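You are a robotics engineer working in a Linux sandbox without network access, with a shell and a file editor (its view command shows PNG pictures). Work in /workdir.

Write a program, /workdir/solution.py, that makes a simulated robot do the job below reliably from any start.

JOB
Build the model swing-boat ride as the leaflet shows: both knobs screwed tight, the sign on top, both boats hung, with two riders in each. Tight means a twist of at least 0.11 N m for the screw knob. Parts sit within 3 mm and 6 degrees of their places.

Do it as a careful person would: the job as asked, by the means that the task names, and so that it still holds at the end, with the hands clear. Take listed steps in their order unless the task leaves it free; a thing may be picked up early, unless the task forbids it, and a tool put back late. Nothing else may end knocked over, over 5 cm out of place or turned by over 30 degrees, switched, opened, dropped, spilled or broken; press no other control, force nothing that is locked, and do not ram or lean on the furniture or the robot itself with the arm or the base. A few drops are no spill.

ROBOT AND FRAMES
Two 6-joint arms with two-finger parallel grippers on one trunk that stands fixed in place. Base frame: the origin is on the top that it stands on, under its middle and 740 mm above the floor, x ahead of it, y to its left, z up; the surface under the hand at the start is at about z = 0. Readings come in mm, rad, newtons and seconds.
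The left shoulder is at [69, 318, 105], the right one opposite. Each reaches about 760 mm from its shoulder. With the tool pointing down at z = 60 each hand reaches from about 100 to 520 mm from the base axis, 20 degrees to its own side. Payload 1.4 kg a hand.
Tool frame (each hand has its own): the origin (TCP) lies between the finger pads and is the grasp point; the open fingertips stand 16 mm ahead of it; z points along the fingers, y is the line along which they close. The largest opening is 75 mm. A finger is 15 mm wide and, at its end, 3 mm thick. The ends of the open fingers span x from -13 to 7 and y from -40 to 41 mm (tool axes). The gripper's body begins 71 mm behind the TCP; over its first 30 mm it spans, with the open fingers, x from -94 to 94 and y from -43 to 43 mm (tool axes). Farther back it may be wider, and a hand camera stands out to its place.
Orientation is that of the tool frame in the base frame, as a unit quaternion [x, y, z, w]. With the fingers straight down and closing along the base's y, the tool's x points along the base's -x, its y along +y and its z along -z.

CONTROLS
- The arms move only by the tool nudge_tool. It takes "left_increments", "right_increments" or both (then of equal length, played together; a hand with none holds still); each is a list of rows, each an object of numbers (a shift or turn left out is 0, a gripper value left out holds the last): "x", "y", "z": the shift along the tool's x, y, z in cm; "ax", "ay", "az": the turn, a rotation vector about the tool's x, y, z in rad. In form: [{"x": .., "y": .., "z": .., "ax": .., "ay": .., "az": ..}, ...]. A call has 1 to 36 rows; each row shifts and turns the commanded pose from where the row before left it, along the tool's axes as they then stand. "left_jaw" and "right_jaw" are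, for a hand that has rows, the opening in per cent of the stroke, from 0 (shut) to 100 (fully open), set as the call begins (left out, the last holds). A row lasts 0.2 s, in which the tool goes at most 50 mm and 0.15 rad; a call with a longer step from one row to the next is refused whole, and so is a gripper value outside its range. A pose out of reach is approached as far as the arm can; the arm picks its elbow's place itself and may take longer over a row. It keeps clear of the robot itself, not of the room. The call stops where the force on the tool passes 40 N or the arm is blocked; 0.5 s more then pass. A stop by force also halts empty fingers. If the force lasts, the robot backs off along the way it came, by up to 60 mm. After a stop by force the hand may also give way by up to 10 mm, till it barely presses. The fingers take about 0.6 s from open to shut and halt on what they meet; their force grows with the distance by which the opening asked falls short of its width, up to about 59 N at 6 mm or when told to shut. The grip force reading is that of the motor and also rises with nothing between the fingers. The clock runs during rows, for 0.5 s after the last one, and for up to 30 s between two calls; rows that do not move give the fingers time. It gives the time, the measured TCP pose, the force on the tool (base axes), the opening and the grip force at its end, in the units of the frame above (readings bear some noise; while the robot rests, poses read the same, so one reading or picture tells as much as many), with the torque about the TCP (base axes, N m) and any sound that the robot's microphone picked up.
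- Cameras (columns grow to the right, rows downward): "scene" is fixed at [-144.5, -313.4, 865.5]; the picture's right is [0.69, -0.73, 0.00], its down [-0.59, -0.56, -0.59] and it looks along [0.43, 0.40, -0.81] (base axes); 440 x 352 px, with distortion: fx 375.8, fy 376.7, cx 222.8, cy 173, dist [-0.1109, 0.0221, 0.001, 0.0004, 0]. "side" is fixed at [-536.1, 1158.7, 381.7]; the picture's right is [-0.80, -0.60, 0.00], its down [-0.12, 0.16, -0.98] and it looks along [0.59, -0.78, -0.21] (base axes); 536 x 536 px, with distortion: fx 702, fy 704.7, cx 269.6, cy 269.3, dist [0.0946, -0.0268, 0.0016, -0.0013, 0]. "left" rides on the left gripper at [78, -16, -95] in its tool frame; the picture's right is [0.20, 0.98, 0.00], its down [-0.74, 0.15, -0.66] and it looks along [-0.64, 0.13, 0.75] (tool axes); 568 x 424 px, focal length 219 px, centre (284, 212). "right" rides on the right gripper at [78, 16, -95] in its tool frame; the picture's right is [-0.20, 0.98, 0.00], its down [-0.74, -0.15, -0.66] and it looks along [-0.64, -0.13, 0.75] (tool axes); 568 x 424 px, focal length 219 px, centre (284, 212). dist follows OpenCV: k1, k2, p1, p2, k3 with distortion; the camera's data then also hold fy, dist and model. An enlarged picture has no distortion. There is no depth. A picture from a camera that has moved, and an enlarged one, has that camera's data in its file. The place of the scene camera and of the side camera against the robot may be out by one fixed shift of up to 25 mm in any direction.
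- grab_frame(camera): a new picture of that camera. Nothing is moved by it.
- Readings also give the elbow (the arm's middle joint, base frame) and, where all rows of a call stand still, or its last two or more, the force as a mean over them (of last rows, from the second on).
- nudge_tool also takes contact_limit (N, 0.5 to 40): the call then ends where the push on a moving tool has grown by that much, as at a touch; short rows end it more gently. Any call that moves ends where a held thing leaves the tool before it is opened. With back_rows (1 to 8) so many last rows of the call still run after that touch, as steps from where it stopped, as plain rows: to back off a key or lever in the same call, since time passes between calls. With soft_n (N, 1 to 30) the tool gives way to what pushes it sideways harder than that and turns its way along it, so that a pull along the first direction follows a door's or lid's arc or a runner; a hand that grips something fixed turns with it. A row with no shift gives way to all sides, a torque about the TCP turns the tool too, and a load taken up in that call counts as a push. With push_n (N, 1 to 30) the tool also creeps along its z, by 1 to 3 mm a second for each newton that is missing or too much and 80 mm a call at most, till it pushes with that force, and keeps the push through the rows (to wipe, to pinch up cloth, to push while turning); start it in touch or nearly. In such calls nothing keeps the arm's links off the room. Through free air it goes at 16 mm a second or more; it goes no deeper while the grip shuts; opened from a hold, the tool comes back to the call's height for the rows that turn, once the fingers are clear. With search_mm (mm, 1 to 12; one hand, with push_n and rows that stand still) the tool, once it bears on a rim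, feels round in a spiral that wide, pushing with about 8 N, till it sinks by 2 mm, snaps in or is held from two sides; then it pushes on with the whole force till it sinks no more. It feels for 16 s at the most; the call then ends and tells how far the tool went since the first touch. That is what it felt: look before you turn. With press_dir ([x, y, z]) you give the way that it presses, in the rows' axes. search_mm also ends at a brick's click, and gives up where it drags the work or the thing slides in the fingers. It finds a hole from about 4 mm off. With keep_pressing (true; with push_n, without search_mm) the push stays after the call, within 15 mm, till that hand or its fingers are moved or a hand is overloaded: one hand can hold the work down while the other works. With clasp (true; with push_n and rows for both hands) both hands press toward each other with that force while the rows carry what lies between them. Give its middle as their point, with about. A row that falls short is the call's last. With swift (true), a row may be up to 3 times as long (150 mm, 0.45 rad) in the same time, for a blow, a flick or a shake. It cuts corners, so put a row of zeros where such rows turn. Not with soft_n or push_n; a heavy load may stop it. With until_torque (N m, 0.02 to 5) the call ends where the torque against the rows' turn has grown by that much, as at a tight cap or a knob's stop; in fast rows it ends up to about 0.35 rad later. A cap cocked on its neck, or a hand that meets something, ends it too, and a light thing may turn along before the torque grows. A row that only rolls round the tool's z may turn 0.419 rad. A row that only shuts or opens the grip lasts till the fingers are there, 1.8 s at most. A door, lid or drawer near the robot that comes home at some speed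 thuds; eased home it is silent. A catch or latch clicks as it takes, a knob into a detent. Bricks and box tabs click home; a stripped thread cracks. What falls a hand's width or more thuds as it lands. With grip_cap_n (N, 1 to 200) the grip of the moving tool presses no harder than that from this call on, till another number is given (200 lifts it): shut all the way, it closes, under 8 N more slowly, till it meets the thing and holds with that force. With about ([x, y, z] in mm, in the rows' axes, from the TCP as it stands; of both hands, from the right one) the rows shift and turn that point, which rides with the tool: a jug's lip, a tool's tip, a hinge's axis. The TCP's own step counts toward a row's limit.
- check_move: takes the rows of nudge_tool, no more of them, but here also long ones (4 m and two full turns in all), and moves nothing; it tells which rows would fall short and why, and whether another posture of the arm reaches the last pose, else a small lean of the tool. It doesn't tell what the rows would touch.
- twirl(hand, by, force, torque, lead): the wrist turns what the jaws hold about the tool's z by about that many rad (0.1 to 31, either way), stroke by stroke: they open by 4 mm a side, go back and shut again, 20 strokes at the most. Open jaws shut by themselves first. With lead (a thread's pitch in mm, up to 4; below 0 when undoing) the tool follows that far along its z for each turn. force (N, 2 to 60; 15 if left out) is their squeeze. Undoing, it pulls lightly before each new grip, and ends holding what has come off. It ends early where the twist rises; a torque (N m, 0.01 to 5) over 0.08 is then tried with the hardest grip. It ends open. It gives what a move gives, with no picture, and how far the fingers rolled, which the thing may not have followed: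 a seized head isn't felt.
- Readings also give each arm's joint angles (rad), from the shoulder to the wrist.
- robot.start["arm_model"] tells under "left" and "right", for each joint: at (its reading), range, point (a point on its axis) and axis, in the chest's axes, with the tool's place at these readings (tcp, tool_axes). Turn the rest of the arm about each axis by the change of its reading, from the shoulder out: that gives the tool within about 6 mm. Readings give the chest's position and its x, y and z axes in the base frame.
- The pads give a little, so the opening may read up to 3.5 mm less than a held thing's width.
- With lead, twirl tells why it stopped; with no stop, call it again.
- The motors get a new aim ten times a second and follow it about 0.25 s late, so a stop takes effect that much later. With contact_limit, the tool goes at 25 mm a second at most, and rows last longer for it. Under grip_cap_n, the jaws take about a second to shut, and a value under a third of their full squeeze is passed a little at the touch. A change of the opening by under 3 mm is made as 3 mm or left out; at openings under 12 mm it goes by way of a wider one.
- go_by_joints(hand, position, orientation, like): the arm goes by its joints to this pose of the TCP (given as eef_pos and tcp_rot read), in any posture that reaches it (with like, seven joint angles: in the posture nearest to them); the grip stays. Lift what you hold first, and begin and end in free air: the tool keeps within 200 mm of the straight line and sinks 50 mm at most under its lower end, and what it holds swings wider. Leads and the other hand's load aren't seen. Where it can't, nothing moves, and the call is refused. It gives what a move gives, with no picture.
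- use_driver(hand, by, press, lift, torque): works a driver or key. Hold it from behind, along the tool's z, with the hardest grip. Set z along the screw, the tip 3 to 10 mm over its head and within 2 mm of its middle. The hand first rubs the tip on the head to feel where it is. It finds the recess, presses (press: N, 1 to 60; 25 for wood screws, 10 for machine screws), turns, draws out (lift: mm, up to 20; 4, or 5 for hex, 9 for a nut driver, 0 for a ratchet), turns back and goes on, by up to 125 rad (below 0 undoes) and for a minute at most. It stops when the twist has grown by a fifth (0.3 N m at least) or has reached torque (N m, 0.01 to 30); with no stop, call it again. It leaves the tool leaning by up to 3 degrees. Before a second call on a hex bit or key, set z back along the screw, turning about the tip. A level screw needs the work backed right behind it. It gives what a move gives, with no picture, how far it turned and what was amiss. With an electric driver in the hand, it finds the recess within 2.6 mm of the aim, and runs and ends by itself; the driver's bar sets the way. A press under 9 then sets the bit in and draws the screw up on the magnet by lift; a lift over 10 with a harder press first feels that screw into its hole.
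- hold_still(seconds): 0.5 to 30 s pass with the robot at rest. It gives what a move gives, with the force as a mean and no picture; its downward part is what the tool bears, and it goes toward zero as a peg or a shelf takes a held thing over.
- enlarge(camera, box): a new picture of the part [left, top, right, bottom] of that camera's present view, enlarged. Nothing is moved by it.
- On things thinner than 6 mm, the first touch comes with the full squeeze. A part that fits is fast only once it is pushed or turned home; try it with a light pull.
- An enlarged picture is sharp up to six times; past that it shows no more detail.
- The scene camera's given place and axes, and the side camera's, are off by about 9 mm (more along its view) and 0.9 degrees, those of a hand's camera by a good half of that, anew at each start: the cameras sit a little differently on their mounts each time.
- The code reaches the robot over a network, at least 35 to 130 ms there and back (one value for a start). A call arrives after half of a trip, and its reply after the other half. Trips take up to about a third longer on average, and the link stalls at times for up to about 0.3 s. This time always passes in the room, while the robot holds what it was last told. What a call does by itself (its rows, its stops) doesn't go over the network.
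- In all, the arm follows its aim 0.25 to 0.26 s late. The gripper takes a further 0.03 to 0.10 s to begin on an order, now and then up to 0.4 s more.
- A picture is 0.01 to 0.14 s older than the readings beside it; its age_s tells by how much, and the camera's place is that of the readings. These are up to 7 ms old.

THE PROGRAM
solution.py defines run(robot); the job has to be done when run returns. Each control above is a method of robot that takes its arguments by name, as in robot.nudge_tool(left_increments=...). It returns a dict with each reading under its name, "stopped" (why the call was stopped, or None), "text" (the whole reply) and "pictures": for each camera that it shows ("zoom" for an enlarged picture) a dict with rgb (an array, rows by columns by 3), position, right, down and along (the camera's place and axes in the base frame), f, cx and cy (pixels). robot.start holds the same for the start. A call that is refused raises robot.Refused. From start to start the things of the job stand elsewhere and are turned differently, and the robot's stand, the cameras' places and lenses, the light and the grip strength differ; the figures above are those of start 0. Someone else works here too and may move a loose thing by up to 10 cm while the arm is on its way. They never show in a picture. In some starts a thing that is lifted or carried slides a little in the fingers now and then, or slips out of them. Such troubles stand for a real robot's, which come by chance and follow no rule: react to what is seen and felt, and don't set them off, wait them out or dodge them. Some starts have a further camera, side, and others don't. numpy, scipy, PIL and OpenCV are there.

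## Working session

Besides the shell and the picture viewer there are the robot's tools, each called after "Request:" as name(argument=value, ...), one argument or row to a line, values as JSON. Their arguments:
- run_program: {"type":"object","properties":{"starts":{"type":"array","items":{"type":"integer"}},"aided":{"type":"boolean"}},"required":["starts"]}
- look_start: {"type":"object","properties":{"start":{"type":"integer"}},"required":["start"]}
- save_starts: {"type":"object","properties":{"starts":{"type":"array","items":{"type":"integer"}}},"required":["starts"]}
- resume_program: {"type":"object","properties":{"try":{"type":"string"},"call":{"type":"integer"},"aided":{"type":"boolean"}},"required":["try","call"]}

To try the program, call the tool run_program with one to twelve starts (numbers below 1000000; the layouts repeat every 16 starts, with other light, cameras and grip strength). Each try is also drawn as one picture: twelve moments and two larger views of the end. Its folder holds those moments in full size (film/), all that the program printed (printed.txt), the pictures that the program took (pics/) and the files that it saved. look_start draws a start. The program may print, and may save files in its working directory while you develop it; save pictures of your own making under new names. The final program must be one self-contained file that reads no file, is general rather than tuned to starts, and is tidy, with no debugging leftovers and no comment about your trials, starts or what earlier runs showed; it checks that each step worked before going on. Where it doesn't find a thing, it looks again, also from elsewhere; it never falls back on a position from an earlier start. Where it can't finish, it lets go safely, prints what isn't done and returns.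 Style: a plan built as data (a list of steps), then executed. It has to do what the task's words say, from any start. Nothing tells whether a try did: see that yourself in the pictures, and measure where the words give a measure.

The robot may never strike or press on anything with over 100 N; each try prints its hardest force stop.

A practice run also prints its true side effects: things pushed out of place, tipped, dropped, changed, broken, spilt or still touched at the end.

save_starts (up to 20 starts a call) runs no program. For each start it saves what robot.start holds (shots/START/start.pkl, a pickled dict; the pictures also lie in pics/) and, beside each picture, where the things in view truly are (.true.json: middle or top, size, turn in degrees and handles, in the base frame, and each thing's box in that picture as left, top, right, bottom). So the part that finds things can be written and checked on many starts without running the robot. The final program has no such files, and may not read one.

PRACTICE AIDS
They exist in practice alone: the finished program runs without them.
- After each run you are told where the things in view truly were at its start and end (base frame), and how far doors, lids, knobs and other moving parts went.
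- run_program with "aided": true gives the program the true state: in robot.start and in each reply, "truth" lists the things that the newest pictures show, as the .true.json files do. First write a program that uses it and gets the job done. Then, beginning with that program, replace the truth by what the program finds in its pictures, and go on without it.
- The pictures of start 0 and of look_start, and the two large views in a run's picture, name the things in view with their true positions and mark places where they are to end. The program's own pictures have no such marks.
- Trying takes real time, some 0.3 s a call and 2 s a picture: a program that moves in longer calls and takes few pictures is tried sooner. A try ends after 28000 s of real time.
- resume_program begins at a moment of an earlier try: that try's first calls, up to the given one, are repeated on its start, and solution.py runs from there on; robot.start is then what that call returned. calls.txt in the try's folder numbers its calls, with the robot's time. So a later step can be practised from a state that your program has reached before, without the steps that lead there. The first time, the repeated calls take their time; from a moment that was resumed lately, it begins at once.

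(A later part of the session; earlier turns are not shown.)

```bash
cd /workdir/dev; cat p6_arm.py p7_plan.py p8_act.py
```

```text
# ---------------------------------------------------------------- the arms

STROKE = 75.0
OFFSET_DOUBT = np.radians([2.5, 0.6, 0.7, 2.5, 1.3, 1.4])
SLACK = np.radians([0.14, 0.03, 0.0, 0.03, 0.075, 0.055])
SAG = np.radians([0, 0.2, -0.05, 0.33, 0.7, 0]) / 100
FRICTION = np.radians([0.27, 0.6, 0.5, 0.5, 0.4, 0.37])
STIFFNESS = 1000 * np.array([80, 80, 80, 12, 10, 10])
GRIPPER_MIDDLE = (-40, 0, -90)
ELBOW_LIMIT = np.radians(152)
ROW_KEYS = ("x", "y", "z", "ax", "ay", "az")


class Arm:
    """An arm's readings, its last command, and where its tool truly is by the errors learnt from pictures."""

    def __init__(self, world, name, start):
        self.world, self.name = world, name
        self.kin = Kinematics(start["arm_model"][name], start["chest position"])
        self.kin.high[2] = min(self.kin.high[2], ELBOW_LIMIT)
        self.mount = Body(world, "mount", None, None, pose(self.kin.points[0]), spread(10, 6, 4, 0.4, 1.2))
        self.offsets, self.stray = world.grow(OFFSET_DOUBT), world.grow(np.zeros(6))
        self.q, self.slack, self.band = None, np.zeros(6), FRICTION
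        self.cache, self.held = (None, None), None
        self.fingers = [Body(world, "finger", finger_shape(side), self, np.eye(4), spread()) for side in SIDES]
        self.read(start)
        self.command = self.aim = self.q
        lens = start["pictures"][name]
        mounted = inverse(self.kin.forward(self.q)[0]) @ camera_pose(lens)
        self.camera = Body(world, "camera", camera_shape(), self, mounted, spread(4, 4, 8, 0.6, 0.6, 0.6))
        self.palm = Body(world, "palm", palm_shape(), self, np.eye(4), spread())

    def read(self, reply):
        T = pose(reply[self.name + "_eef_pos"], Rotation.from_quat(reply[self.name + "_tcp_rot"]).as_matrix())
        q = self.kin.solve(T)
        if q is None:
            q = np.array(reply[self.name + "_joint angles"])[JOINTS]
        if self.q is not None and abs(q - self.q).max() > 0.002:
            self.slack = np.clip(self.slack - (q - self.q), -SLACK, SLACK)
            self.forget(0.08, min(0.9, np.exp(-4 * abs(q - self.q).max())))
        self.q, self.width = q, reply[self.name + "_gripper_width"]
        self.force = np.array(reply[self.name + "_contact_force"])
        self.grip_force = reply[self.name + "_finger_force"]
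        for finger, side in zip(self.fingers, SIDES):
            finger.local = shift(y=side * self.width / 2)

    def forget(self, degrees, kept=0.0):
        """Lets the joints' passing errors fade; new ones of this size take their place."""
        world, slots = self.world, self.stray
        world.state[slots] *= kept
        world.doubt[slots, :] *= kept
        world.doubt[:, slots] *= kept
        world.doubt[slots, slots] += np.eye(6) * np.radians(degrees) ** 2 * (1 - kept ** 2)

    def error(self, q):
        """True less read joint angles, leaving out what passes."""
        return self.world.state[self.offsets] - SAG * self.kin.jacobian(q, None, GRIPPER_MIDDLE)[2]

    def frames(self):
        key = self.q.tobytes() + self.world.state[self.mount.slots.start:self.stray.stop].tobytes() + self.mount.local.tobytes()
        if self.cache[0] != key:
            self.cache = key, self.chain(self.q, self.slack + self.world.state[self.stray])
        return self.cache[1]

    def chain(self, q, passing=0.0):
        """True tool pose, joint axes and joint points at these readings."""
        T, axes, points = self.kin.forward(q + self.error(q) + passing)
        M = self.mount.pose @ shift(*-self.kin.points[0])
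        return M @ T, axes @ M[:3, :3].T, apply(M, points)

    @property
    def pose(self):
        return self.frames()[0]

    def motions(self):
        _, axes, points = self.frames()
        G = self.mount.motions()
        G[:, self.offsets] = G[:, self.stray] = np.vstack([np.cross(points, axes).T, axes.T])
        return G

    def rides_on(self, other):
        return self is other

    def joints_for(self, T):
        """Readings at which the tool truly stands at T; None out of reach."""
        q = self.kin.solve(pose(self.kin.points[0]) @ inverse(self.mount.pose) @ T)
        return None if q is None else q - self.error(q)

    def joints_near(self, T):
        """The same for a pose close by, where the errors just seen still hold."""
        there, here = self.joints_for(T), self.joints_for(self.pose)
        if there is None or here is None:
            raise Setback(f"the {self.name} arm is out of reach")
        return self.q + there - here

    def lead(self, force, point):
        """How far the command has to lead the soft joints for a point riding on the tool to push with this force."""
        return force @ self.kin.jacobian(self.q, None, apply(inverse(self.pose), point))[:3] / STIFFNESS

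    def rows(self, commands):
        """Rows of nudge_tool that lead the command through these joint angles."""
        rows = []
        for q in np.clip(commands, self.kin.low + 0.012, self.kin.high - 0.012):
            A, B = self.kin.forward(self.command)[0], self.kin.forward(q)[0]
            way, self.command = gap(A, B), q
            count = int(max(np.linalg.norm(way[:3]) / 48, np.linalg.norm(way[3:]) / 0.145)) + 1
            for k in range(count):
                step = inverse(between(A, B, k / count)) @ between(A, B, (k + 1) / count)
                rows.append(dict(zip(ROW_KEYS, np.r_[step[:3, 3] / 10, turn_of(step)].tolist())))
        return rows

    def balls(self, q):
        """Centres and radii of balls that cover the arm (first rows) and the gripper (last four)."""
        T, _, points = self.kin.forward(q)
        joints = np.vstack([points[0] * [1, 1, 0], points[1:4], apply(T, self.kin.wrist)])
        links = [np.linspace(a, b, count, endpoint=False) for a, b, count in zip(joints, joints[1:], (2, 6, 6, 2))]
        gripper = apply(T, [(-44, 0, -150), (-44, 0, -80), (-8, 0, -18), (88, 0, -112)])
        return np.vstack([*links, gripper]), np.r_[50, 50, [36] * 14, 38, 76, 64, 36]

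    def posted(self, azimuth, radius, height, tilt, roll=0):
        """A tool pose given round the arm's own base."""
        foot = pose(self.kin.points[0] * [1, 1, 0]) @ spin(Z, azimuth)
        return foot @ tool_pose((radius, 0, height), roll, tilt)

    def levers(self, q):
        """About how far (mm) the hand goes for a radian of each joint."""
        return np.linalg.norm(self.kin.jacobian(q)[:3], axis=0) * 0.6 + 60


# ---------------------------------------------------------------- planning

MAST = np.linspace((0, 0, 0), (-90, 15, 300), 8), 45.0


class Setback(Exception):
    """A step did not work out; the message says how."""


class Grip:
    """A way to hold a thing: the pads, `bite` mm ahead of the TCP, close on a point of it."""

    def __init__(self, point, azimuth, tilt, bite, width, opening, merit=0.0):
        self.point, self.azimuth, self.tilt = np.array(point, float), azimuth, tilt
        self.width, self.opening, self.merit = width, opening, merit
        self.pose = tool_pose(point, azimuth, tilt) @ shift(z=-bite)


class Space:
    """The free room round one arm, with everything else standing as it does now."""

    def __init__(self, arm, other, fixtures, skip=()):
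        self.arm = arm
        bodies = [body for body in arm.world.bodies if body.shape and body.found and body not in skip and not body.rides_on(arm)]
        self.obstacles = [(body.shape, body.pose) for body in bodies] + fixtures
        self.middles = np.array([apply(T, shape.middle) for shape, T in self.obstacles])
        self.radii = np.array([shape.radius for shape, _ in self.obstacles])
        centres, radii = other.balls(other.q) if other else (np.zeros((0, 3)), [])
        self.robot = np.vstack([centres, MAST[0]]), np.r_[radii, np.full(len(MAST[0]), MAST[1])]
        self.load = arm.held and arm.held not in skip and (arm.held.shape, arm.held.local)

    def hand_room(self, T, width, cap):
        arm = self.arm
        moving = [(finger.shape, shift(y=side * width / 2)) for finger, side in zip(arm.fingers, SIDES)]
        moving += [(arm.palm.shape, np.eye(4)), (arm.camera.shape, arm.camera.local)] + ([self.load] if self.load else [])
        for shape, local in moving:
            A = T @ local
            gaps = np.linalg.norm(self.middles - apply(A, shape.middle), axis=1) - self.radii - shape.radius
            for k in np.flatnonzero(gaps < cap):
                cap = apart(*self.obstacles[k], shape, A, cap)
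                if cap <= 0:
                    return cap
        return cap

    def arm_room(self, q):
        """Distance of the arm from the robot's other parts and of its links from the things."""
        centres, radii = self.arm.balls(q)
        between_balls = lambda a, ra, b, rb: (np.linalg.norm(a[:, None] - b, axis=2) - ra[:, None] - rb).min()
        room = min(between_balls(centres[2:], radii[2:], *self.robot),
                   between_balls(centres[-4:], radii[-4:], centres[:7], radii[:7]), 30)
        links = centres[3:-4]
        for k in np.flatnonzero(np.linalg.norm(self.middles[:, None] - links, axis=2).min(1) < self.radii + 50):
            shape, T = self.obstacles[k]
            room = min(room, shape.distance(apply(inverse(T), links), 70) - 40)
        return room

    def room(self, q, width, cap):
        if self.arm.kin.room(q) < 0.015:
            return -1.0
        cap = min(cap, self.arm_room(q))
        return cap if cap <= 0 else self.hand_room(self.arm.chain(q)[0], width, cap)

    def passable(self, a, b, width, margin):
        """Whether the straight way between two postures keeps the margin."""
        length = abs(b - a) @ self.arm.levers(a)
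        done = 0.0
        while done < length:
            room = self.room(a + (b - a) * done / length, width, margin + 20)
            if room < margin:
                return False
            done += max(5.0, 1.5 * (room - margin / 2))
        return True

    def route(self, goal, width):
        """Postures that lead from the present one to the goal; two trees grow toward each other."""
        start, kin = self.arm.q, self.arm.kin
        ends = min(self.room(q, width, 25) for q in (start, goal))
        random = np.random.default_rng(0)
        for margin in (min(14.0, 0.8 * ends), min(7.0, 0.6 * ends)):
            trees = [[start]], [[goal]]
            if self.passable(start, goal, width, margin):
                return [goal]
            for trial in range(250):
                own, other = trees[trial % 2], trees[1 - trial % 2]
                path = own[random.integers(len(own))]
                T = self.arm.chain(path[-1])[0]
                step = random.normal([0, 0, 60], [45, 45, 40]) * random.uniform(0.4, 1.6)
                q = self.arm.joints_for(pose(step) @ T @ spin(Y, -random.uniform(-10, 25)))
                if q is None:
                    continue
                q = np.clip(q, kin.low + 0.06, kin.high - 0.06)
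                if self.room(q, width, margin + 1) < margin or not self.passable(path[-1], q, width, margin):
                    continue
                own.append(path + [q])
                for meeting in sorted(other, key=lambda p: -self.arm.chain(p[-1])[0][2, 3])[:2]:
                    if self.passable(q, meeting[-1], width, margin):
                        whole = own[-1] + meeting[::-1]
                        return self.shortened(whole[::-1] if trial % 2 else whole, width, margin)[1:]
        raise Setback(f"the {self.arm.name} arm finds no free way")

    def shortened(self, path, width, margin):
        for skip in range(len(path) - 2, 0, -1):
            if self.passable(path[skip - 1], path[skip + 1], width, margin):
                del path[skip]
        return path

    def merit(self, poses, widths, least):
        """How good a series of tool poses is by its room, or None where one can't be taken."""
        postures = [self.arm.joints_for(T) for T in poses]
        joint_room = min(self.arm.kin.room(q) for q in postures)
        if joint_room < 0.05:
            return None
        room = 8.0
        for q, width in zip(postures, widths):
            room = self.room(q, width, room)
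            if room < least:
                return None
        stretch = max(0.0, 0.9 - min(q[2] for q in postures))
        return np.log(room) + np.log(min(joint_room, 0.22)) / 2 - stretch


def grips_for(kind):
    """The ways in which each kind of part can be held."""
    all_round = range(0, 360, 10)
    if kind == "frame":
        return [Grip((0, 0, 124), a, t, 6, 27, 46, -abs(t) / 50) for a in (0, 180) for t in range(-30, 51, 5)]
    if kind == "beam":
        return [Grip((0, 0, 0), a, t, 8, 18, 40, -abs(t) / 80) for a in (0, 180) for t in range(-35, 51, 5)]
    if kind == "knob":
        return [Grip((0, 0, 15), a, t, 8, 26, 46, -abs(t - 10) / 60) for a in all_round for t in range(-30, 51, 10)]
    if kind == "sign":
        return ([Grip((0, 0, 20), a, t, 4, 6, 30, -abs(t) / 80) for a in (0, 180) for t in range(-35, 56, 5)]
                + [Grip((0, 0, 16), a, t, 5, 68, STROKE, -0.7 - abs(t) / 80) for a in (90, 270) for t in range(-35, 56, 5)])
    if kind == "boat":
        return [Grip((0, 0, 128), a, t, 10, 7.6, 17, -abs(t) / 80) for a in (90, 270) for t in range(-35, 61, 5)]
    return [Grip((0, 0, 14), a, t, 11, 18, 27, -abs(t) / 200) for a in all_round for t in range(-35, 76, 5)]


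# ---------------------------------------------------------------- moving and looking

FULL_GRIP = 200
STANDING = spread(1, 1, 0.05, 0.02, 0.02, 1)


class Hands:
    """The robot's controls, wrapped so that every reply and picture goes into the world's state."""

    def __init__(self, robot):
        self.robot, self.world, self.shapes = robot, World(), kit_shapes()
        self.arms = [Arm(self.world, name, robot.start) for name in ("left", "right")]
        self.lenses = robot.start["pictures"]
        for kind, count in KIT.items():
            for _ in range(count):
                Body(self.world, kind, self.shapes[kind], None, np.eye(4), spread()).found = False
        self.fixtures = [(Shape([box((-400, 900), (-1100, 1100), (-50, 0), "")], spacing=300), np.eye(4))]

    def things(self, *kinds):
        return [body for body in self.world.bodies if body.found and body.kind in (kinds or self.shapes)]

    def other(self, arm):
        return self.arms[arm is self.arms[0]]

    def space(self, arm, skip=()):
        return Space(arm, self.other(arm), self.fixtures, skip)

    def call(self, control, **arguments):
        reply = getattr(self.robot, control)(**arguments)
        for arm in self.arms:
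            arm.read(reply)
        return reply

    def send(self, arm, commands, **options):
        """Leads the arm's command through these joint angles, a row each."""
        rows = arm.rows(commands)
        for first in range(0, len(rows), 36):
            reply = self.call("nudge_tool", **{arm.name + "_increments": rows[first:first + 36]}, **options)
            if reply["stopped"] or any("out of reach" in key for key in reply):
                arm.command = arm.aim = arm.q
                raise Setback(f"the {arm.name} arm stopped: {reply['stopped'] or 'out of reach'}")
        arm.aim = arm.q

    def follow(self, arm, postures, pace=30.0, free=True):
        """Goes through the postures at about `pace` mm a row; each joint's command leads by its friction."""
        commands, here, aim = [], arm.q, arm.q if free else arm.aim
        for q in postures:
            rates = [arm.kin.jacobian(p) @ (q - aim) for p in (aim, q, (aim + q) / 2)]
            far = max(max(np.linalg.norm(rate[:3]), 300 * np.linalg.norm(rate[3:])) for rate in rates)
            step = q - here
            way = np.sign(step) * (abs(step) > 0.001)
            commands += list(np.linspace(aim, q, int(far / pace) + 2)[1:] + way * arm.band)
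            here = aim = q
        self.send(arm, commands)
        arm.aim, short = aim, (arm.command - way * arm.band - arm.q) * (abs(step) > 0.002)
        if free and abs(short).max() > 0.03:
            arm.command = arm.command - short
        elif free:
            arm.command = arm.command - 0.4 * short
            arm.band = np.clip(arm.band + 0.1 * short * way * (abs(step) > 0.01), 0.3 * FRICTION, 2 * FRICTION)

    def glide(self, arm, T, pace=6.0, free=True):
        """Takes the tool straight to a pose nearby."""
        start, step = arm.pose, gap(arm.pose, T)
        count = int(max(np.linalg.norm(step[:3]) / 15, np.linalg.norm(step[3:]) / 0.1)) + 1
        self.follow(arm, [arm.joints_near(between(start, T, (k + 1) / count)) for k in range(count)], pace, free)

    def travel(self, arm, T, skip=()):
        goal = arm.joints_for(T)
        if arm.kin.room(goal) < 0.015:
            raise Setback(f"the {arm.name} arm can't reach there")
        route = self.space(arm, skip).route(goal, arm.width)
        before = ([arm.q] + route)[-2]
        near = 45 / max(abs(goal - before) @ arm.levers(goal), 45)
        if near < 1 or len(route) > 1:
            self.follow(arm, route[:-1] + [goal + (before - goal) * min(near, 0.9)])
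        self.follow(arm, [goal], 12)

    def jaw(self, arm, opening, cap=FULL_GRIP):
        self.send(arm, [arm.command], grip_cap_n=cap, **{arm.name + "_jaw": float(np.clip(100 * opening / STROKE, 0, 100))})

    def view(self, arm):
        return Picture(self.robot.grab_frame(camera=arm.name)["pictures"][arm.name], arm.camera)

    def zoom(self, arm, point, radius):
        """An enlarged picture of a ball round a point."""
        lens = self.lenses[arm.name]
        seen, size = apply(inverse(arm.camera.pose), point), np.array(lens["rgb"].shape[1::-1])
        scale = lens["f"] / max(seen[2], 40)
        half = size / size[1] * np.clip(radius * scale, size[1] / 12, 150)
        middle = np.clip(seen[:2] * scale + [lens["cx"], lens["cy"]], half, size - half)
        frame = np.r_[middle - half, middle + half].round().astype(int).tolist()
        return Picture(self.robot.enlarge(camera=arm.name, box=frame)["pictures"]["zoom"], arm.camera)

    def study(self, pictures, extra=()):
        """Updates the world from pictures; gives how well each thing in view matched."""
        doubt, match = self.world.fit(pictures, self.things() + list(extra))
        self.world.absorb(doubt)
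        self.last, self.last_scene = pictures, [self.world.scene(p.camera.pose) for p in pictures]
        return match
```

```bash
cd /workdir/dev; cat p8a_find.py p9_steps.py p9a_build.py
```

```text
# ---------------------------------------------------------------- finding things

KIT = {"base": 1, "board": 2, "frame": 2, "beam": 1, "boat": 2, "knob": 2, "sign": 1, "rider": 4}
# Kind: search step (mm), step and span of its turn (degrees), the colour that gives it away.
SEARCH = {"base": (8, 5, 180, "green"), "board": (10, 5, 180, "wood"), "frame": (4, 6, 180, "red"),
          "beam": (4, 3, 180, "yellow"), "boat": (4, 6, 360, "orange"), "knob": (3, 360, 360, "blue"),
          "sign": (3, 10, 180, "white"), "rider": (2.5, 360, 360, "blue")}
AREA = (60, 560), (-440, 760)


def grid(step, area=AREA):
    return np.stack(np.meshgrid(*(np.arange(low, high, step) for low, high in area)), -1).reshape(-1, 2)


def filling(shape, count=60):
    """Points spread through a shape's coloured solids, well apart from each other."""
    random = np.random.default_rng(0)
    points = np.vstack([solid.corners.mean(0) * 0.15 + 0.85 * random.dirichlet([0.3 / len(solid.corners)] * len(solid.corners), 150) @ solid.corners
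                        for solid in shape.solids if solid.colour in COLOURS])
    chosen, distance = [], np.linalg.norm(points - shape.middle, axis=1)
    while len(chosen) < count and (not chosen or distance.max() > 3):
        chosen.append(points[distance.argmax()])
        distance = np.minimum(distance, np.linalg.norm(points - chosen[-1], axis=1))
    return np.array(chosen)


def shadow(picture, scene):
    """Marks the pixels that the shapes cover."""
    covered = np.zeros(picture.size[::-1], np.uint8)
    for shape, T in scene:
        for solid in shape.solids:
            corners = apply(T, solid.corners)
            if corners[:, 2].max() > 20:
                pixels = picture.project(np.maximum(corners, [-np.inf, -np.inf, 8]))
                cv2.fillConvexPoly(covered, cv2.convexHull(pixels.round().astype(np.int32)), 1)
    return covered


class Finder(Hands):
    """Finds the kit's things in the hands' pictures."""

    def floor(self, spots):
        """Height of what a thing would stand on at each spot (x, y)."""
        heights = np.zeros(len(spots))
        for board in self.things("board"):
            local = apply(inverse(board.pose), np.c_[spots, heights])
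            heights[np.all(abs(local[:, :2]) < board.shape.high[:2], axis=1)] = BOARD_TOP
        return heights

    def guesses(self, picture, kind, rest, area):
        """Poses at which a thing lying this way would cover patches of its own colours, the best first."""
        shape, (step, turn_step, span, telltale) = self.shapes[kind], SEARCH[kind]
        view = inverse(picture.camera.pose)
        others = [(body.shape, view @ body.pose) for body in self.world.bodies
                  if body.shape and body.found and (body.kind != "board" or kind == "board")]
        hidden = shadow(picture, others)
        own = np.max([likeness(picture.rgb, colour) for colour in {solid.colour for solid in shape.solids} & set(COLOURS)], 0)
        worth = np.pad(np.where(hidden, 0, cv2.GaussianBlur(own, (0, 0), 0.8) - 0.5), 1)
        sign = np.pad(cv2.blur(likeness(picture.rgb, telltale) * (1 - hidden), (5, 5)), 1)

        def read(image, points):
            seen = apply(view, points)
            column, row = np.moveaxis(np.clip(picture.project(seen) + 1.5, 0, picture.size + 1).astype(int), -1, 0)
            return image[row, column] * (seen[..., 2] > 30)

        main = next(solid for solid in shape.solids if solid.colour == telltale)
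        rest = pose(-apply(rest, main.middle) * [1, 1, 0]) @ rest
        spots = grid(step, area)
        spots = np.c_[spots, self.floor(spots) * (kind not in ("base", "board"))]
        if len(self.things("board")) < KIT["board"] and kind not in ("base", "board"):
            spots = spots[spots[:, 2] > 0]
        spots = spots[read(sign, spots + apply(rest, main.middle)) > 0.2]
        ring = np.c_[circle(1.25 * shape.radius + 5, 12), np.zeros(12)]
        spots = spots[read(sign, spots[:, None] + ring + apply(rest, main.middle)).mean(1) < 0.45]
        if not len(spots):
            return []
        rests = [spin(Z, yaw) @ rest for yaw in range(-180, span - 180, turn_step)]
        inner = filling(shape)
        scores = np.array([2 * read(worth, spots[:, None] + apply(T, inner)).mean(1) for T in rests])
        best, found = scores.max(0), []
        while best.max() > 0.3 and len(found) < 4:
            k = best.argmax()
            found.append((best[k], pose(spots[k]) @ rests[scores[:, k].argmax()]))
            best[np.linalg.norm(spots - spots[k], axis=1) < 0.6 * shape.radius] = 0
        return found

    def adopt(self, picture, body, T):
        """Tries a thing at a guessed pose; it stays there if its outline then fits the picture's edges."""
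        world, step = self.world, SEARCH[body.kind][0]
        if any(apart(other.shape, other.pose, body.shape, T, 5) < -4 for other in self.things() if other.kind != "board"):
            return False
        before = world.state.copy(), world.doubt.copy()
        body.put(None, T, spread(60, 60, 3 if body.kind == "beam" else 0.05, 0.02, 0.02, 6), pose(T[:3, 3]))
        body.found = True
        world.pin(picture, body, step)
        doubt, match = world.fit([picture], [body])
        self.trials.append((body.kind,body.pose,match.get(body,0)))
        if match.get(body, 0) > 0.5:
            world.absorb(doubt)
        else:
            body.found, (world.state, world.doubt) = False, before
        return body.found

    def discover(self, picture, kinds, area=AREA):
        """Looks through a picture for the things of these kinds that are not yet found."""
        for kind in kinds:
            missing = [body for body in self.world.bodies if body.kind == kind and not body.found]
            rest = shift(z=14) if kind == "beam" else np.eye(4)
            for score, T in self.guesses(picture, kind, rest, area) if missing else ():
                n=len(self.trials)
                if missing and self.adopt(picture, missing[0], T):
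                    missing.pop(0)
                if len(self.trials)>n: self.trials[-1]+=(score,)


# ---------------------------------------------------------------- handling the parts

IN_HAND = spread(0.8, 0.3, 0.8, 0.5, 0.6, 0.5)
CREEP = spread(0.8, 0.12, 0.8, 0.25, 0.7, 0.25)
TURNS = {"frame": (0, 180), "beam": (0, 180), "sign": (0,), "boat": (0,),
         "knob": range(0, 360, 10), "rider": range(0, 360, 10)}
LIFT = {"frame": 30, "beam": 25, "sign": 30, "boat": 25, "knob": 25, "rider": 35}


class Handler(Hands):
    """Picks things up and lets them go."""

    def options(self, arm, thing, stations, widths):
        """The merit of each grip with which the arm can have the thing at all these poses."""
        space, found = self.space(arm, [thing]), {}
        for grip in grips_for(thing.kind):
            merit = space.merit([T @ grip.pose for T in stations], [getattr(grip, name) for name in widths], 1.0)
            if merit is not None:
                found[grip.azimuth, grip.tilt, grip.width] = merit, grip
        return found

    def choose(self, arm, thing, stations):
        """The best grip for taking the thing to the stations, and the thing's turn there; None if there is none."""
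        picks = self.options(arm, thing, [thing.pose, shift(z=LIFT[thing.kind]) @ thing.pose], ["opening"] * 2)
        places = self.options(arm, thing, stations, ["opening"] + ["width"] * (len(stations) - 1))
        pairs = [(merit + grip.merit + places[key][0], grip, turned) for (azimuth, *rest), (merit, grip) in picks.items()
                 for turned in TURNS[thing.kind] for key in [((azimuth + turned) % 360, *rest)] if key in places]
        return max(pairs, key=lambda pair: pair[0], default=None)

    def reach(self, arm, thing, grip, hover):
        """Brings the open fingers round the thing."""
        self.jaw(arm, grip.opening)
        self.travel(arm, shift(z=hover) @ thing.pose @ grip.pose)
        for height in (hover / 3, 0):
            self.look(arm, [(apply(thing.pose, grip.point), 40)])
            self.glide(arm, shift(z=height) @ thing.pose @ grip.pose)
        self.look(arm, [(apply(thing.pose, grip.point), 35)])

    def pick(self, arm, thing, grip):
        self.reach(arm, thing, grip, LIFT[thing.kind])
        self.jaw(arm, 0)
        if not grip.width - 4 < arm.width < grip.width + 2:
            raise Setback(f"the fingers missed the {thing.kind}")
        off = apply(inverse(arm.pose) @ thing.pose, grip.point)[1]
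        thing.put(arm, arm.pose @ shift(y=-off) @ inverse(arm.pose) @ thing.pose, IN_HAND, arm.pose)
        arm.held = thing
        self.glide(arm, shift(z=LIFT[thing.kind]) @ arm.pose, 4)
        thing.loosen(IN_HAND, arm.pose)
        return self.look(arm, [(apply(thing.pose, thing.shape.middle), thing.shape.radius)], overhead=True)

    def carry(self, arm, T, pace=6.0, free=True):
        """Takes the held thing straight to a pose nearby."""
        self.glide(arm, T @ inverse(arm.held.local), pace, free)

    def lean_to(self, arm, *poses, pace=2.5):
        """Aims the held thing at these poses in turn; it stays behind where it meets something."""
        self.follow(arm, [arm.joints_near(T @ inverse(arm.held.local)) for T in poses], pace, False)

    def watch(self, arm, point, radius, shaken=0.0):
        """Looks at a spot after a move in which the held thing may have slid or touched."""
        if arm.held:
            arm.held.loosen(CREEP * (0.3 + 2 * shaken), arm.pose)
        if shaken:
            arm.forget(0.2 * shaken)
            self.things("base")[0].loosen(STANDING * shaken)
        return self.look(arm, [(point, radius)], overhead=True)

    def settle(self, arm, T, point, tolerance, tries=5):
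        """Brings the held thing to a pose, till its point is within the tolerance (mm across, mm up, degrees turned)."""
        for _ in range(tries):
            miss = apply(arm.held.pose, point) - apply(T, point)
            turned = np.degrees(gap(T, arm.held.pose)[5])
            if np.all(abs(np.r_[np.linalg.norm(miss[:2]), miss[2], turned]) < tolerance):
                break
            self.carry(arm, T)

    def stir(self, arm, T, force, sway, twist):
        """Pushes the held thing down toward a pose while it sways (mm) and twists (degrees) less and less."""
        lead, commands = arm.lead(-force * Z, T[:3, 3]), []
        for row in range(30):
            size, phase = min(1, (row + 1) / 3, (29 - row) / 12), 2 * np.pi * row
            stirred = T @ shift(size * sway * np.sin(phase / 7), size * sway * np.sin(phase / 9.5))
            q = arm.joints_near(stirred @ spin(Z, size * twist * np.sin(phase / 8.2)) @ inverse(arm.held.local))
            commands.append(q + lead * min(1, (row + 2) / 18))
        self.send(arm, commands)

    def let_go(self, arm, opening, parent, doubt):
        thing, arm.held = arm.held, None
        self.send(arm, [(arm.command + arm.q) / 2, arm.q])
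        thing.put(parent, thing.pose, doubt)
        self.jaw(arm, opening)

    def withdraw(self, arm):
        """Takes the open fingers clear of what they stand round."""
        space, T = self.space(arm), arm.pose

        def worth(end):
            rooms = [space.room(arm.joints_for(between(T, end, k / 4)), arm.width, 14) for k in range(1, 5)]
            return 3 * min(rooms) + sum(rooms) - 10 * np.linalg.norm(gap(T, end)[3:])

        self.glide(arm, max((shift(z=up) @ T @ shift(z=-back) @ spin(Y, -tilt)
                             for up, back in ((0, 38), (18, 26), (30, 12), (38, 0), (-8, 38)) for tilt in (0, 8, 16, -8)),
                            key=worth))


# ---------------------------------------------------------------- fitting the parts

class Builder(Handler):
    """Each routine begins with the part held over its place, and ends with it still held, in its place."""

    def offset(self, arm, place, point=(0, 0, 0)):
        """How far a point of the held thing is from where it belongs, in the place's axes."""
        return apply(inverse(place()) @ arm.held.pose, point) - point

    def tuck(self, arm, place, half, depth, tilt, roll):
        """Feeds a tenon into its slot: a tilted corner finds the slot's walls, then the part is set upright."""
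        def at(along, across, height, part=1.0, ways=None):
            u, w = ways or best
            corner = half[0] * u + half[1] * w - depth * Z
            leaning = turn(np.cross(Z, u * tilt + w * roll) * np.radians(part))
            return place() @ pose(corner + along * u + across * w + (depth + height) * Z, leaning) @ shift(*-corner)

        def worth(ways):
            poses = [at(*spot, ways=ways) @ inverse(arm.held.local) for spot in ((-5, -3, 4), (3, 2.5, -4.5))]
            merit = space.merit(poses, [arm.width] * 2, 0.5)
            return -np.inf if merit is None else merit

        space, (length, width) = self.space(arm, [arm.held]), half[2]
        best = max(((s * length, t * width) for s in SIDES for t in SIDES), key=worth)
        corner = half[0] * best[0] + half[1] * best[1] - depth * Z
        sunk = lambda: depth - self.offset(arm, place, corner)[2]
        for dip in (1.8, 2.6, 1.2, 3.4, 2.2, 1.5):
            self.carry(arm, at(-5, -3, 4))
            self.watch(arm, place()[:3, 3], half[0] + 22, 0.3)
            self.settle(arm, at(-5, -3, 2.5), corner, (1.3, 1.3, 0.6))
            self.lean_to(arm, at(-5, -3, -dip), at(-3, 3.5, -dip - 0.5), at(3, 2.5, -4.5), pace=1.5)
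            o=[self.offset(arm, place, corner)-depth*Z]
            if sunk() > 1.2:
                self.lean_to(arm, at(3, 0.5, -5, 0), at(2, 0, -9, 0))
                o+=[self.offset(arm, place, corner)-depth*Z]
                if sunk() < 6.5:
                    self.stir(arm, at(1.5, 0, -9, 0), 0.5, 1.5, 1.8)
                    o+=[self.offset(arm, place, corner)-depth*Z]
            if sunk() > 5.5:
                self.lean_to(arm, place())
                self.stir(arm, place(), 1.5, 1, 1)
                self.watch(arm, place()[:3, 3], half[0] + 22, 1)
                print(*[x.round(1) for x in o],rel(arm.held,place()))
                if self.offset(arm, place)[2] < 2.5:
                    return
            else: print(*[x.round(1) for x in o])
            self.glide(arm, shift(z=max(0.0, sunk()) + 4) @ arm.pose, 3, False)
        raise Setback(f"the {arm.held.kind} does not go into its slot")

    def fit_frame(self, arm, place):
        self.tuck(arm, place, (30, 6, (Y, X)), TENON_DEPTH, 6, 7)

    def fit_sign(self, arm, place):
        self.tuck(arm, place, (12, 3, (X, Y)), TAB_DEPTH, 9, 9)

    def hang_boat(self, arm, place):
        """Brings the hook in over the bar from behind and lowers it between the collars."""
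        hook = PIVOT * Z
        for behind, above, pace in ((28, 17, 10), (0, 16, 5)):
            self.carry(arm, place() @ shift(0, behind, above), pace)
            self.watch(arm, apply(place(), hook), 45)
            self.settle(arm, place() @ shift(0, behind, above), hook, (1.5, 2, 2))
        self.settle(arm, place() @ shift(z=4), hook, (0.8, 1.5, 2))
        self.lean_to(arm, place() @ shift(z=-0.7))
        self.watch(arm, apply(place(), hook), 45, 0.3)
        print(self.offset(arm, place, hook),rel(arm.held,place()))

    def swung(self, boat, amount=1.0):
        boat.loosen(spread(0.3, 0.1, 0.1, 3, 0.7, 1) * amount, boat.pose @ shift(z=PIVOT))

    def seat_rider(self, arm, place, boat):
        """Slips the tilted rider's low edge into the seat and sets it upright; the hanging boat follows."""
        def at(ahead, height, part=1.0, way=None):
            u = best if way is None else way
            leaning = turn(np.cross(Z, u) * np.radians(12 * part))
            return place() @ pose(ahead * u + (SEAT_DEPTH + height) * Z, leaning) @ shift(*-8.8 * u)

        def worth(way):
            poses = [at(*spot, way=way) @ inverse(arm.held.local) for spot in ((4, 5), (10, -3.5))]
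            merit = space.merit(poses, [arm.width] * 2, 0.5)
            return -np.inf if merit is None else merit

        space = self.space(arm, [arm.held])
        best = max((unit(np.r_[way, 0]) for way in circle(1, 12)), key=worth)
        for _ in range(8):
            self.carry(arm, at(4.5, 5), 10)
            self.swung(boat)
            self.watch(arm, apply(place(), SEAT_DEPTH * Z), 30)
            self.settle(arm, at(4.5, 2.2), 8.8 * best, (0.6, 0.8, 5), 6)
            self.lean_to(arm, at(5, -1), at(10, -3.5), pace=1.5)
            self.lean_to(arm, at(10, -4.5, 0.5), at(9.5, -7, 0), pace=1.5)
            self.swung(boat, 2)
            self.watch(arm, apply(place(), SEAT_DEPTH * Z), 30, 0.3)
            off = self.offset(arm, place)
            print(rel(arm.held,place()))
            if off[2] < SEAT_DEPTH - 3.8 and np.linalg.norm(off[:2]) < 3.5:
                return
            self.glide(arm, shift(z=SEAT_DEPTH - off[2] + 5) @ arm.pose, 3, False)
        raise Setback("the rider does not go into its seat")
```

```bash
cd /workdir/dev; for f in devlib.py ld.py d1.py x16.py x2.py x8.py x9.py x13.py x14.py; do echo "## $f"; cat $f; done
```

```text
## devlib.py


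# ================= dev
import pickle,sys,types,os,time
np.set_printoptions(precision=2,suppress=True,linewidth=200)
NAMES={'ride base':('base',0),'a-frame':('frame',20),'cross beam':('beam',34),'swing boat':('boat',20),'rider doll':('rider',20),'ride sign':('sign',20),'screw knob':('knob',20),'frame board':('board',0),'boat board':('board',0)}
class Spy:
    Refused=None;log=None
    def __init__(s,r,n=0): s.r=r;s.n=n;s.start=r.start;s.Refused=r.Refused;s.truth=r.start.get('truth');s.last=r.start;pass
    def __getattr__(s,k):
        f=getattr(s.r,k)
        def g(**kw):
            s.n+=1;r=f(**kw)
            if s.log is not None: s.log.append((k,kw,r))
            if r.get('truth'): s.truth=r['truth']
            if 'time' in r: s.last=r
            for key in r:
                if 'sound' in key or 'reach' in key or 'heard' in key: print('   #',s.n,key,r[key])
            if r.get('stopped'): print('   #',s.n,'STOPPED',r['stopped'])
            return r
        return g
def _mod():
    m=sys.modules.get(__name__) or types.ModuleType(__name__)
    for k,v in list(globals().items()):
        if isinstance(v,type) and v.__module__==__name__: setattr(m,k,v)
    sys.modules[__name__]=m
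def checkpoint(B,tag):
    _mod();r=B.robot;B.robot=None;last=getattr(B,'last',None);B.last=None;B.last_scene=None
    pickle.dump((B,r.n),open(f'ck_{r.n}_{tag}.pkl','wb'));B.robot=r;B.last=last;print('== checkpoint',tag,r.n,'t',r.last['time'])
def restore(robot,path):
    _mod();B,n=pickle.load(open(path,'rb'));B.robot=Spy(robot,n);B.__class__=Builder if 'Builder' in globals() else Handler
    return B
def overlay(pic,scene,scale=1):
    im=(pic.rgb*255).astype(np.uint8).copy()
    for sh,T in scene:
        P=apply(T,sh.points[outline(pic,sh,T,scene,300)[0]])
        for q in pic.project(P): cv2.circle(im,tuple((q*16).round().clip(-1e6,1e6).astype(int).tolist()),10,(0,255,255) if sh.solids[0].colour!='green' else (255,0,255),-1,cv2.LINE_AA,4)
    return im
def snap(B,arm,tag,pictures=None):
    for k,p in enumerate(B.last): cv2.imwrite(f'd{B.robot.n:04d}_{k}_{tag}.jpg',overlay(p,B.last_scene[k])[...,::-1])
def fmt(e): return f'{e[:3]} {np.degrees(e[3:])}'
def mt(m): return ' '.join(f'{b.kind}:{v:.2f}' for b,v in m.items())
def truth(B,name): return [(t['centre'],t.get('yaw'),t.get('tilt')) for t in B.robot.truth if t['name']==name]
def seed_from_truth(B):
    tr={t['name']:t for t in B.robot.truth};T=lambda t:shift(*t['centre'][:2])@spin(Z,t['yaw'])
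    FB,BB=T(tr['frame board']),T(tr['boat board'])
    L=[('board',FB),('board',BB),('base',T(tr['ride base']))]+[('frame',FB@shift(x,75,20)) for x in(70,-30)]+[('knob',FB@shift(x,-40,20)) for x in(70,-30)]+[('beam',FB@shift(0,-110,34))]
    L+=[('boat',BB@shift(x,70,20)) for x in(-70,30)]+[('rider',BB@shift(x,-100,20)) for x in(-85,-30,25,80)]+[('sign',BB@shift(0,-35,20))]
    for k,P in L: Body(B.world,k,B.shapes[k],None,P,spread(2,2,.05,.02,.02,1))
    far=max(apply(b.pose,b.shape.corners)[:,0].max() for b in B.things('board'))
    B.fixtures.append((Shape([box((0,100),(-150,500),(0,300),'')],spacing=100),shift(far+10,0,0)@spin(Y,25)))
def around(arm,az,r,z,tilt,roll=0): return tool_pose(arm.kin.points[0]*[1,1,0]+[r*np.cos(np.radians(az)),r*np.sin(np.radians(az)),z],az+roll,tilt)
def rise(B):
    for arm in B.arms:
        T=arm.pose;out=unit((T[:3,3]-arm.kin.points[0])*[1,1,0])
        B.follow(arm,[arm.joints_for(pose(T[:3,3]+Z*up,turn(np.cross(out,Z)*np.radians(t))@T[:3,:3])) for up,t in((20,0),(50,8),(80,18),(115,30))],15)
def park(B,arm):
    B.travel(arm,around(arm,75 if arm.name=='left' else -45,230,250,30))
def dev_survey(B):
    L,R=B.arms;park(B,R)
    for arm,views in((L,((-20,0),(10,-30),(40,20),(-45,25))),(R,((50,0),(25,30),(45,-30)))):
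        for az,roll in views:
            B.travel(arm,around(arm,az,210,215,25,roll));m=B.look(arm,extra=arm.fingers)
        park(B,arm)
def rel(thing,G): return fmt(gap(np.eye(4),inverse(G)@thing.pose))
def peek(B,arm,point,radius,tag):
    B.last=[B.zoom(arm.name,point,radius)];B.last_scene=[B.world.scene(arm.camera.pose)];snap(B,arm,tag)
def side(B,point,half=45,cam='side'):
    d=B.robot.start0['pictures'][cam];p=apply(inverse(camera_pose(d)),point);c=p[:2]/p[2]*d['f']+[d['cx'],d['cy']]
    r=B.robot.enlarge(camera=cam,box=[int(v) for v in np.r_[c-half,c+half]]);cv2.imwrite(f'd{B.robot.n:04d}_1_{cam}.jpg',r['pictures']['zoom']['rgb'][...,::-1])
## ld.py
import sys,types,pickle,glob,os
os.system('cd /workdir/dev; cat p[0-9]*_*.py devlib.py > /tmp/lib.py')
m=types.ModuleType('<run_path>');sys.modules['<run_path>']=m;exec(compile(open('/tmp/lib.py').read(),'/tmp/lib.py','exec'),m.__dict__)
globals().update({k:v for k,v in m.__dict__.items() if not k.startswith('__')})
def ck(p): return pickle.load(open(glob.glob('/workdir/runs/'+p)[0],'rb'))[0]
## d1.py
exec(open('/workdir/dev/ld.py').read())
class Fake:
    def __init__(s,st): s.start=st
def true_things(st):
    import json
    tr={t['name']:t for t in st};T=lambda t:shift(*t['centre'][:2])@spin(Z,t['yaw']);FB,BB=T(tr['frame board']),T(tr['boat board'])
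    L=[('board',FB),('board',BB),('base',T(tr['ride base']))]+[('frame',FB@shift(x,75,20)) for x in(70,-30)]+[('knob',FB@shift(x,-40,20)) for x in(70,-30)]+[('beam',FB@shift(0,-110,34))]
    return L+[('boat',BB@shift(x,70,20)) for x in(-70,30)]+[('rider',BB@shift(x,-100,20)) for x in(-85,-30,25,80)]+[('sign',BB@shift(0,-35,20))]
def err(kind,P,TT):
    T=min((T for k,T in TT if k==kind),key=lambda T:np.linalg.norm(T[:3,3]-P[:3,3]));a=heading(P)-heading(T)
    return round(np.linalg.norm(T[:3,3]-P[:3,3])),0 if kind in('knob','rider') else round((a+180)%360-180 if kind=='boat' else (a+90)%180-90)
if __name__=='__main__':
  for d in sys.argv[2:]:
    log=pickle.load(open(glob.glob(f'/workdir/runs/03[89]_start{d}/log.pkl')[0],'rb'));B=Finder(Fake(log[0][2]));TT=true_things(log[0][2]['truth']);t0=time.time();B.trials=[];n=0
    for name,kw,r in log:
        if 'left_eef_pos' in r:
            for a in B.arms:a.read(r)
        if name=='grab_frame':
            a=B.arms[kw['camera']=='right'];p=Picture(r['pictures'][a.name],a.camera);m=B.study([p],a.fingers);B.trials=[]
            B.discover(p,KIT);B.last_scene=[B.world.scene(a.camera.pose)];n+=1
            cv2.imwrite(f'/tmp/d{d}_{n}.jpg',overlay(p,B.last_scene[0])[...,::-1])
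            if sys.argv[1]=='v':print(' ',a.name,mt(m),'\n      ',*[f'{k}{err(k,P,TT)}{m:.2f}/{s:.2f}' for k,P,m,s in B.trials])
    print(d,round(time.time()-t0),len(B.things()),*[f'{b.kind}{err(b.kind,b.pose,TT)}' for b in B.things()])
## x16.py
VIEWS={'left':((45,200,215,20,20),(10,210,215,25,-25),(-20,190,205,15,0),(-45,210,215,25,25)),'right':((50,210,215,25,0),(25,190,205,15,25),(5,210,215,25,-25))}
def run(robot):
    t0=time.time();S=Spy(robot);S.log=[('start',None,robot.start)];B=Hands(S);rise(B);L,R=B.arms
    B.fixtures.append((Shape([box((200,900),(-500,900),(0,175),'')],spacing=100),np.eye(4)))
    park=lambda arm:B.travel(arm,arm.posted(80 if arm is L else -50,230,250,30))
    park(R);e=[]
    for arm in B.arms:
        for v in VIEWS[arm.name]:
            B.travel(arm,arm.posted(*v));B.view(arm);e.append(np.linalg.norm(gap(arm.pose,arm.posted(*v))[:3]).round(1))
        park(arm)
    pickle.dump(S.log,open('log.pkl','wb'));print(*e,round(t0%1000),round(time.time()-t0))
## x2.py
def move_base(B,goal):
    L=B.arms[0];base=B.things('base')[0];sp=B.space(L,[base]);c=[]
    for s in SIDES:
      for az in(90,270):
        for t in range(-20,41,10):
            g=Grip((s*115.7,0,17),az,t,11,18.6,29);m=sp.merit([between(base.pose,goal,k/3)@g.pose for k in range(4)],[29]*4,1)
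            if m is not None:c.append((m-abs(t)/50,g))
    m,g=max(c,key=lambda x:x[0]);print('base grip',m,g.point,g.azimuth,g.tilt)
    B.reach(L,base,g,30);B.jaw(L,0);P0=base.pose;rel=inverse(P0)@L.pose
    B.follow(L,[L.joints_near(shift(z=1)@between(P0,goal,k/8)@rel) for k in range(1,9)],10,False)
    base.put(None,goal,spread(8,8,.5,.3,.3,5));L.forget(.5);B.look(L)
    B.jaw(L,27);B.glide(L,shift(z=40)@L.pose);L.forget(.1);base.loosen(spread(2,2,0,0,0,2));m=B.look(L);print(mt(m),base.pose[:3,3],heading(base.pose),truth(B,'ride base'))
def run(robot):
    B=Handler(Spy(robot));seed_from_truth(B);rise(B);dev_survey(B);checkpoint(B,'survey')
    L=B.arms[0];base=B.things('base')[0]
    move_base(B,shift(330,170,0)@spin(Z,-60));checkpoint(B,'base')
    fr=B.things('frame')[0];G=base.pose@shift(100,0,22)
    m,g,tn=B.choose(L,fr,[G,shift(z=25)@G]);print(m,g.azimuth,g.tilt,tn)
    m=B.pick(L,fr,g);print(mt(m),L.width,fmt(gap(inverse(g.pose),fr.local)));snap(B,L,'held')
    G=G@spin(Z,tn)
    B.travel(L,shift(z=30)@G@inverse(fr.local));m=B.look(L,[(G[:3,3],60)]);print(mt(m),fmt(gap(inverse(g.pose),fr.local)));snap(B,L,'hover')
    G=base.pose@shift(100,0,22)@spin(Z,tn)
    B.glide(L,shift(z=19)@G@inverse(fr.local));m=B.look(L,[(G[:3,3],60)]);snap(B,L,'low')
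    G=base.pose@shift(100,0,22)@spin(Z,tn);print(mt(m),fmt(gap(G,fr.pose)));checkpoint(B,'low')
    B.robot.enlarge(camera='side',box=[200,200,400,400]);B.robot.enlarge(camera='scene',box=[150,90,270,200])
## x8.py
def rel(thing,G): return fmt(gap(np.eye(4),inverse(G)@thing.pose))
def run(robot):
    B=restore(robot,'/workdir/runs/024_start0/ck_219_frames.pkl')
    L=B.arms[0];base=B.things('base')[0]
    bm=B.things('beam')[0];G=base.pose@shift(0,0,163)
    m,g,tn=B.choose(L,bm,[G,shift(z=28)@G]);print(m,g.azimuth,g.tilt,tn)
    m=B.pick(L,bm,g)
    place=lambda:base.pose@shift(0,0,163)@spin(Z,tn)
    at=lambda z:shift(z=z)@place()
    B.travel(L,at(36)@inverse(bm.local));B.watch(L,G[:3,3],110)
    for k in range(7):
        B.carry(L,at(26),free=k==0);B.watch(L,G[:3,3],110,.3);B.settle(L,at(23.5),np.zeros(3),(.8,1.2,.3));o=[rel(bm,place())]
        B.lean_to(L,at(16),pace=1.5);o.append(rel(bm,place()))
        if (inverse(place())@bm.pose)[2,3]>18.3: B.stir(L,at(16),0,2,1);o.append('stir '+rel(bm,place()))
        ok=(inverse(place())@bm.pose)[2,3]<18.3
        if ok: B.lean_to(L,at(0));o.append(rel(bm,place()));B.stir(L,at(0),1.5,1,.5)
        B.watch(L,G[:3,3],110,1);print(ok,*o,rel(bm,place()),truth(B,'cross beam'),sep=' | ')
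        if ok and k>2: break
        B.glide(L,shift(z=26-(inverse(place())@bm.pose)[2,3])@L.pose,3,False)
    B.let_go(L,g.opening,base,spread(1,1,1,1,1,1));B.glide(L,shift(z=20)@L.pose@shift(z=-20));m=B.look(L);print(rel(bm,place()),truth(B,'cross beam'))
    bm.put(base,place(),spread(.4,.4,.1,.2,.1,.3));checkpoint(B,'beam')
    kn=B.things('knob')[0];G=base.pose@shift(-100,0,169)
    m,g,tn=B.choose(L,kn,[G,shift(z=20)@G]);print(m,g.azimuth,g.tilt,tn)
    m=B.pick(L,kn,g);print(mt(m),L.width);snap(B,L,'held')
    place=lambda:base.pose@shift(-100,0,169)@spin(Z,tn)
    B.travel(L,at(24)@inverse(kn.local));B.watch(L,G[:3,3],40);B.carry(L,at(14));B.watch(L,G[:3,3],35);snap(B,L,'over');print(rel(kn,place()),np.degrees(L.q));checkpoint(B,'knob')
## x9.py
def rel(thing,G): return fmt(gap(np.eye(4),inverse(G)@thing.pose))
def run(robot):
    B=restore(robot,'/workdir/runs/025_start0/ck_310_knob.pkl')
    L=B.arms[0];base=B.things('base')[0];kn=L.held
    place=lambda:base.pose@shift(-100,0,169)
    a0=heading(inverse(place())@kn.pose)
    at=lambda z,a:place()@shift(z=z)@spin(Z,a0+a)
    hi,lo=85,-15;height=lambda:(inverse(place())@kn.pose)[2,3]
    B.follow(L,[L.joints_near(at(14,a)@inverse(kn.local)) for a in np.linspace(0,hi,6)],15);B.watch(L,place()[:3,3],35)
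    for k in range(6):
        B.settle(L,at(11,hi),np.zeros(3),(.4,1,5),8)
        B.lean_to(L,at(8,hi),pace=1);B.stir(L,at(7.5,hi),2.5,.8,0)
        B.watch(L,place()[:3,3],25,.2);print(rel(kn,at(0,hi)),truth(B,'screw knob')[-1])
        if height()<7.8: break
        B.carry(L,at(12,hi),free=False)
    hold=inverse(kn.local);z=height()
    for s in range(24):
        o=[]
        for part in(np.linspace(hi,lo,9)[1:],) if z>.9 else np.linspace(hi,lo,9)[1:,None]:
            B.follow(L,[L.joints_near(at(z-1.5,a)@hold) for a in part],25,False)
            lag=np.degrees(gap(at(z,part[-1])@hold,L.pose)[5]);o.append((round(lag,1),B.robot.last['left_torque'][2]))
            if lag>1.5: break
        if L.held: B.let_go(L,38,base,spread(1,1,1,1,1,1))
        else: B.send(L,[L.q+L.bias]);B.jaw(L,38)
        kn.put(base,at(z-.3,0),spread(.6,.6,1,.3,.3,0));base.loosen(STANDING*.5)
        B.follow(L,[L.joints_near(at(z,a)@hold) for a in np.linspace(lo,hi,9)],28);B.look(L,[(place()[:3,3]+10*Z,28)]);z=height()
        print(s,o,rel(kn,at(0,0))[:20],truth(B,'screw knob')[-1],truth(B,'ride base')[0][1])
        if z<1.3: checkpoint(B,'near')
        if lag>1.5: break
        B.settle(L,at(z,hi),np.zeros(3),(1,1,5),0);B.jaw(L,0,15)
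    B.glide(L,shift(z=25)@L.pose@shift(z=-15));snap(B,L,'tight');checkpoint(B,'tight')
## x13.py
def run(robot):
    B=restore(robot,'/workdir/runs/033_start0/ck_620_sign.pkl')
    L=B.arms[0];base=B.things('base')[0]
    for bt,s in zip(B.things('boat'),(1,-1)):
        place=lambda:base.pose@shift(s*50,0,53);G=place()
        m,g,tn=B.choose(L,bt,[G,G@shift(0,0,17),G@shift(0,35,17),G@shift(0,70,17)]);print(m,g.azimuth,g.tilt,g.width)
        m=B.pick(L,bt,g);print(mt(m),L.width,fmt(gap(inverse(g.pose),bt.local)));snap(B,L,'held')
        B.travel(L,place()@shift(0,70,17)@inverse(bt.local));B.watch(L,apply(G,PIVOT*Z),90);snap(B,L,'over')
        B.hang_boat(L,place);snap(B,L,'in');print(truth(B,'swing boat'))
        B.let_go(L,g.opening,base,spread(1,3,1,2,1,2));B.withdraw(L);m=B.watch(L,apply(G,60*Z),80);print(rel(bt,place()),truth(B,'swing boat'),truth(B,'ride sign'));snap(B,L,'done')
    checkpoint(B,'boats')
## x14.py
def run(robot):
    B=restore(robot,'/workdir/runs/035_start0/ck_729_rider0.pkl')
    L=B.arms[0];base=B.things('base')[0]
    for k,(bi,e) in enumerate(((0,1),(0,-1),(1,-1),(1,1))):
        bt=B.things('boat')[bi];rd=B.things('rider')[k];G=bt.pose@shift(0,e*29,DECK)
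        if k:
            m,g,tn=B.choose(L,rd,[G@shift(z=-6),G@shift(z=14)]);print(m,g.azimuth,g.tilt,tn)
            m=B.pick(L,rd,g)
            B.travel(L,G@shift(z=16)@spin(Z,tn)@inverse(rd.local));B.swung(bt);B.watch(L,G[:3,3],40);snap(B,L,'over')
        else: tn=heading(inverse(G)@rd.pose)
        place=lambda:bt.pose@shift(0,e*29,DECK-SEAT_DEPTH)@spin(Z,tn)
        B.seat_rider(L,place,bt)
        B.let_go(L,27,bt,spread(1,1,1,1,1,1));B.withdraw(L)
        rd.put(bt,place(),spread(.5,.5,3,1,1,0))
        for j in range(3):
            B.swung(bt,2);m=B.watch(L,G[:3,3],60);print(rel(rd,place()),rel(bt,base.pose@shift(50-100*bi,0,56)),truth(B,'swing boat')[bi],truth(B,'rider doll')[k],m.get(rd))
        snap(B,L,'done')
    park(B,L);checkpoint(B,'riders')
```

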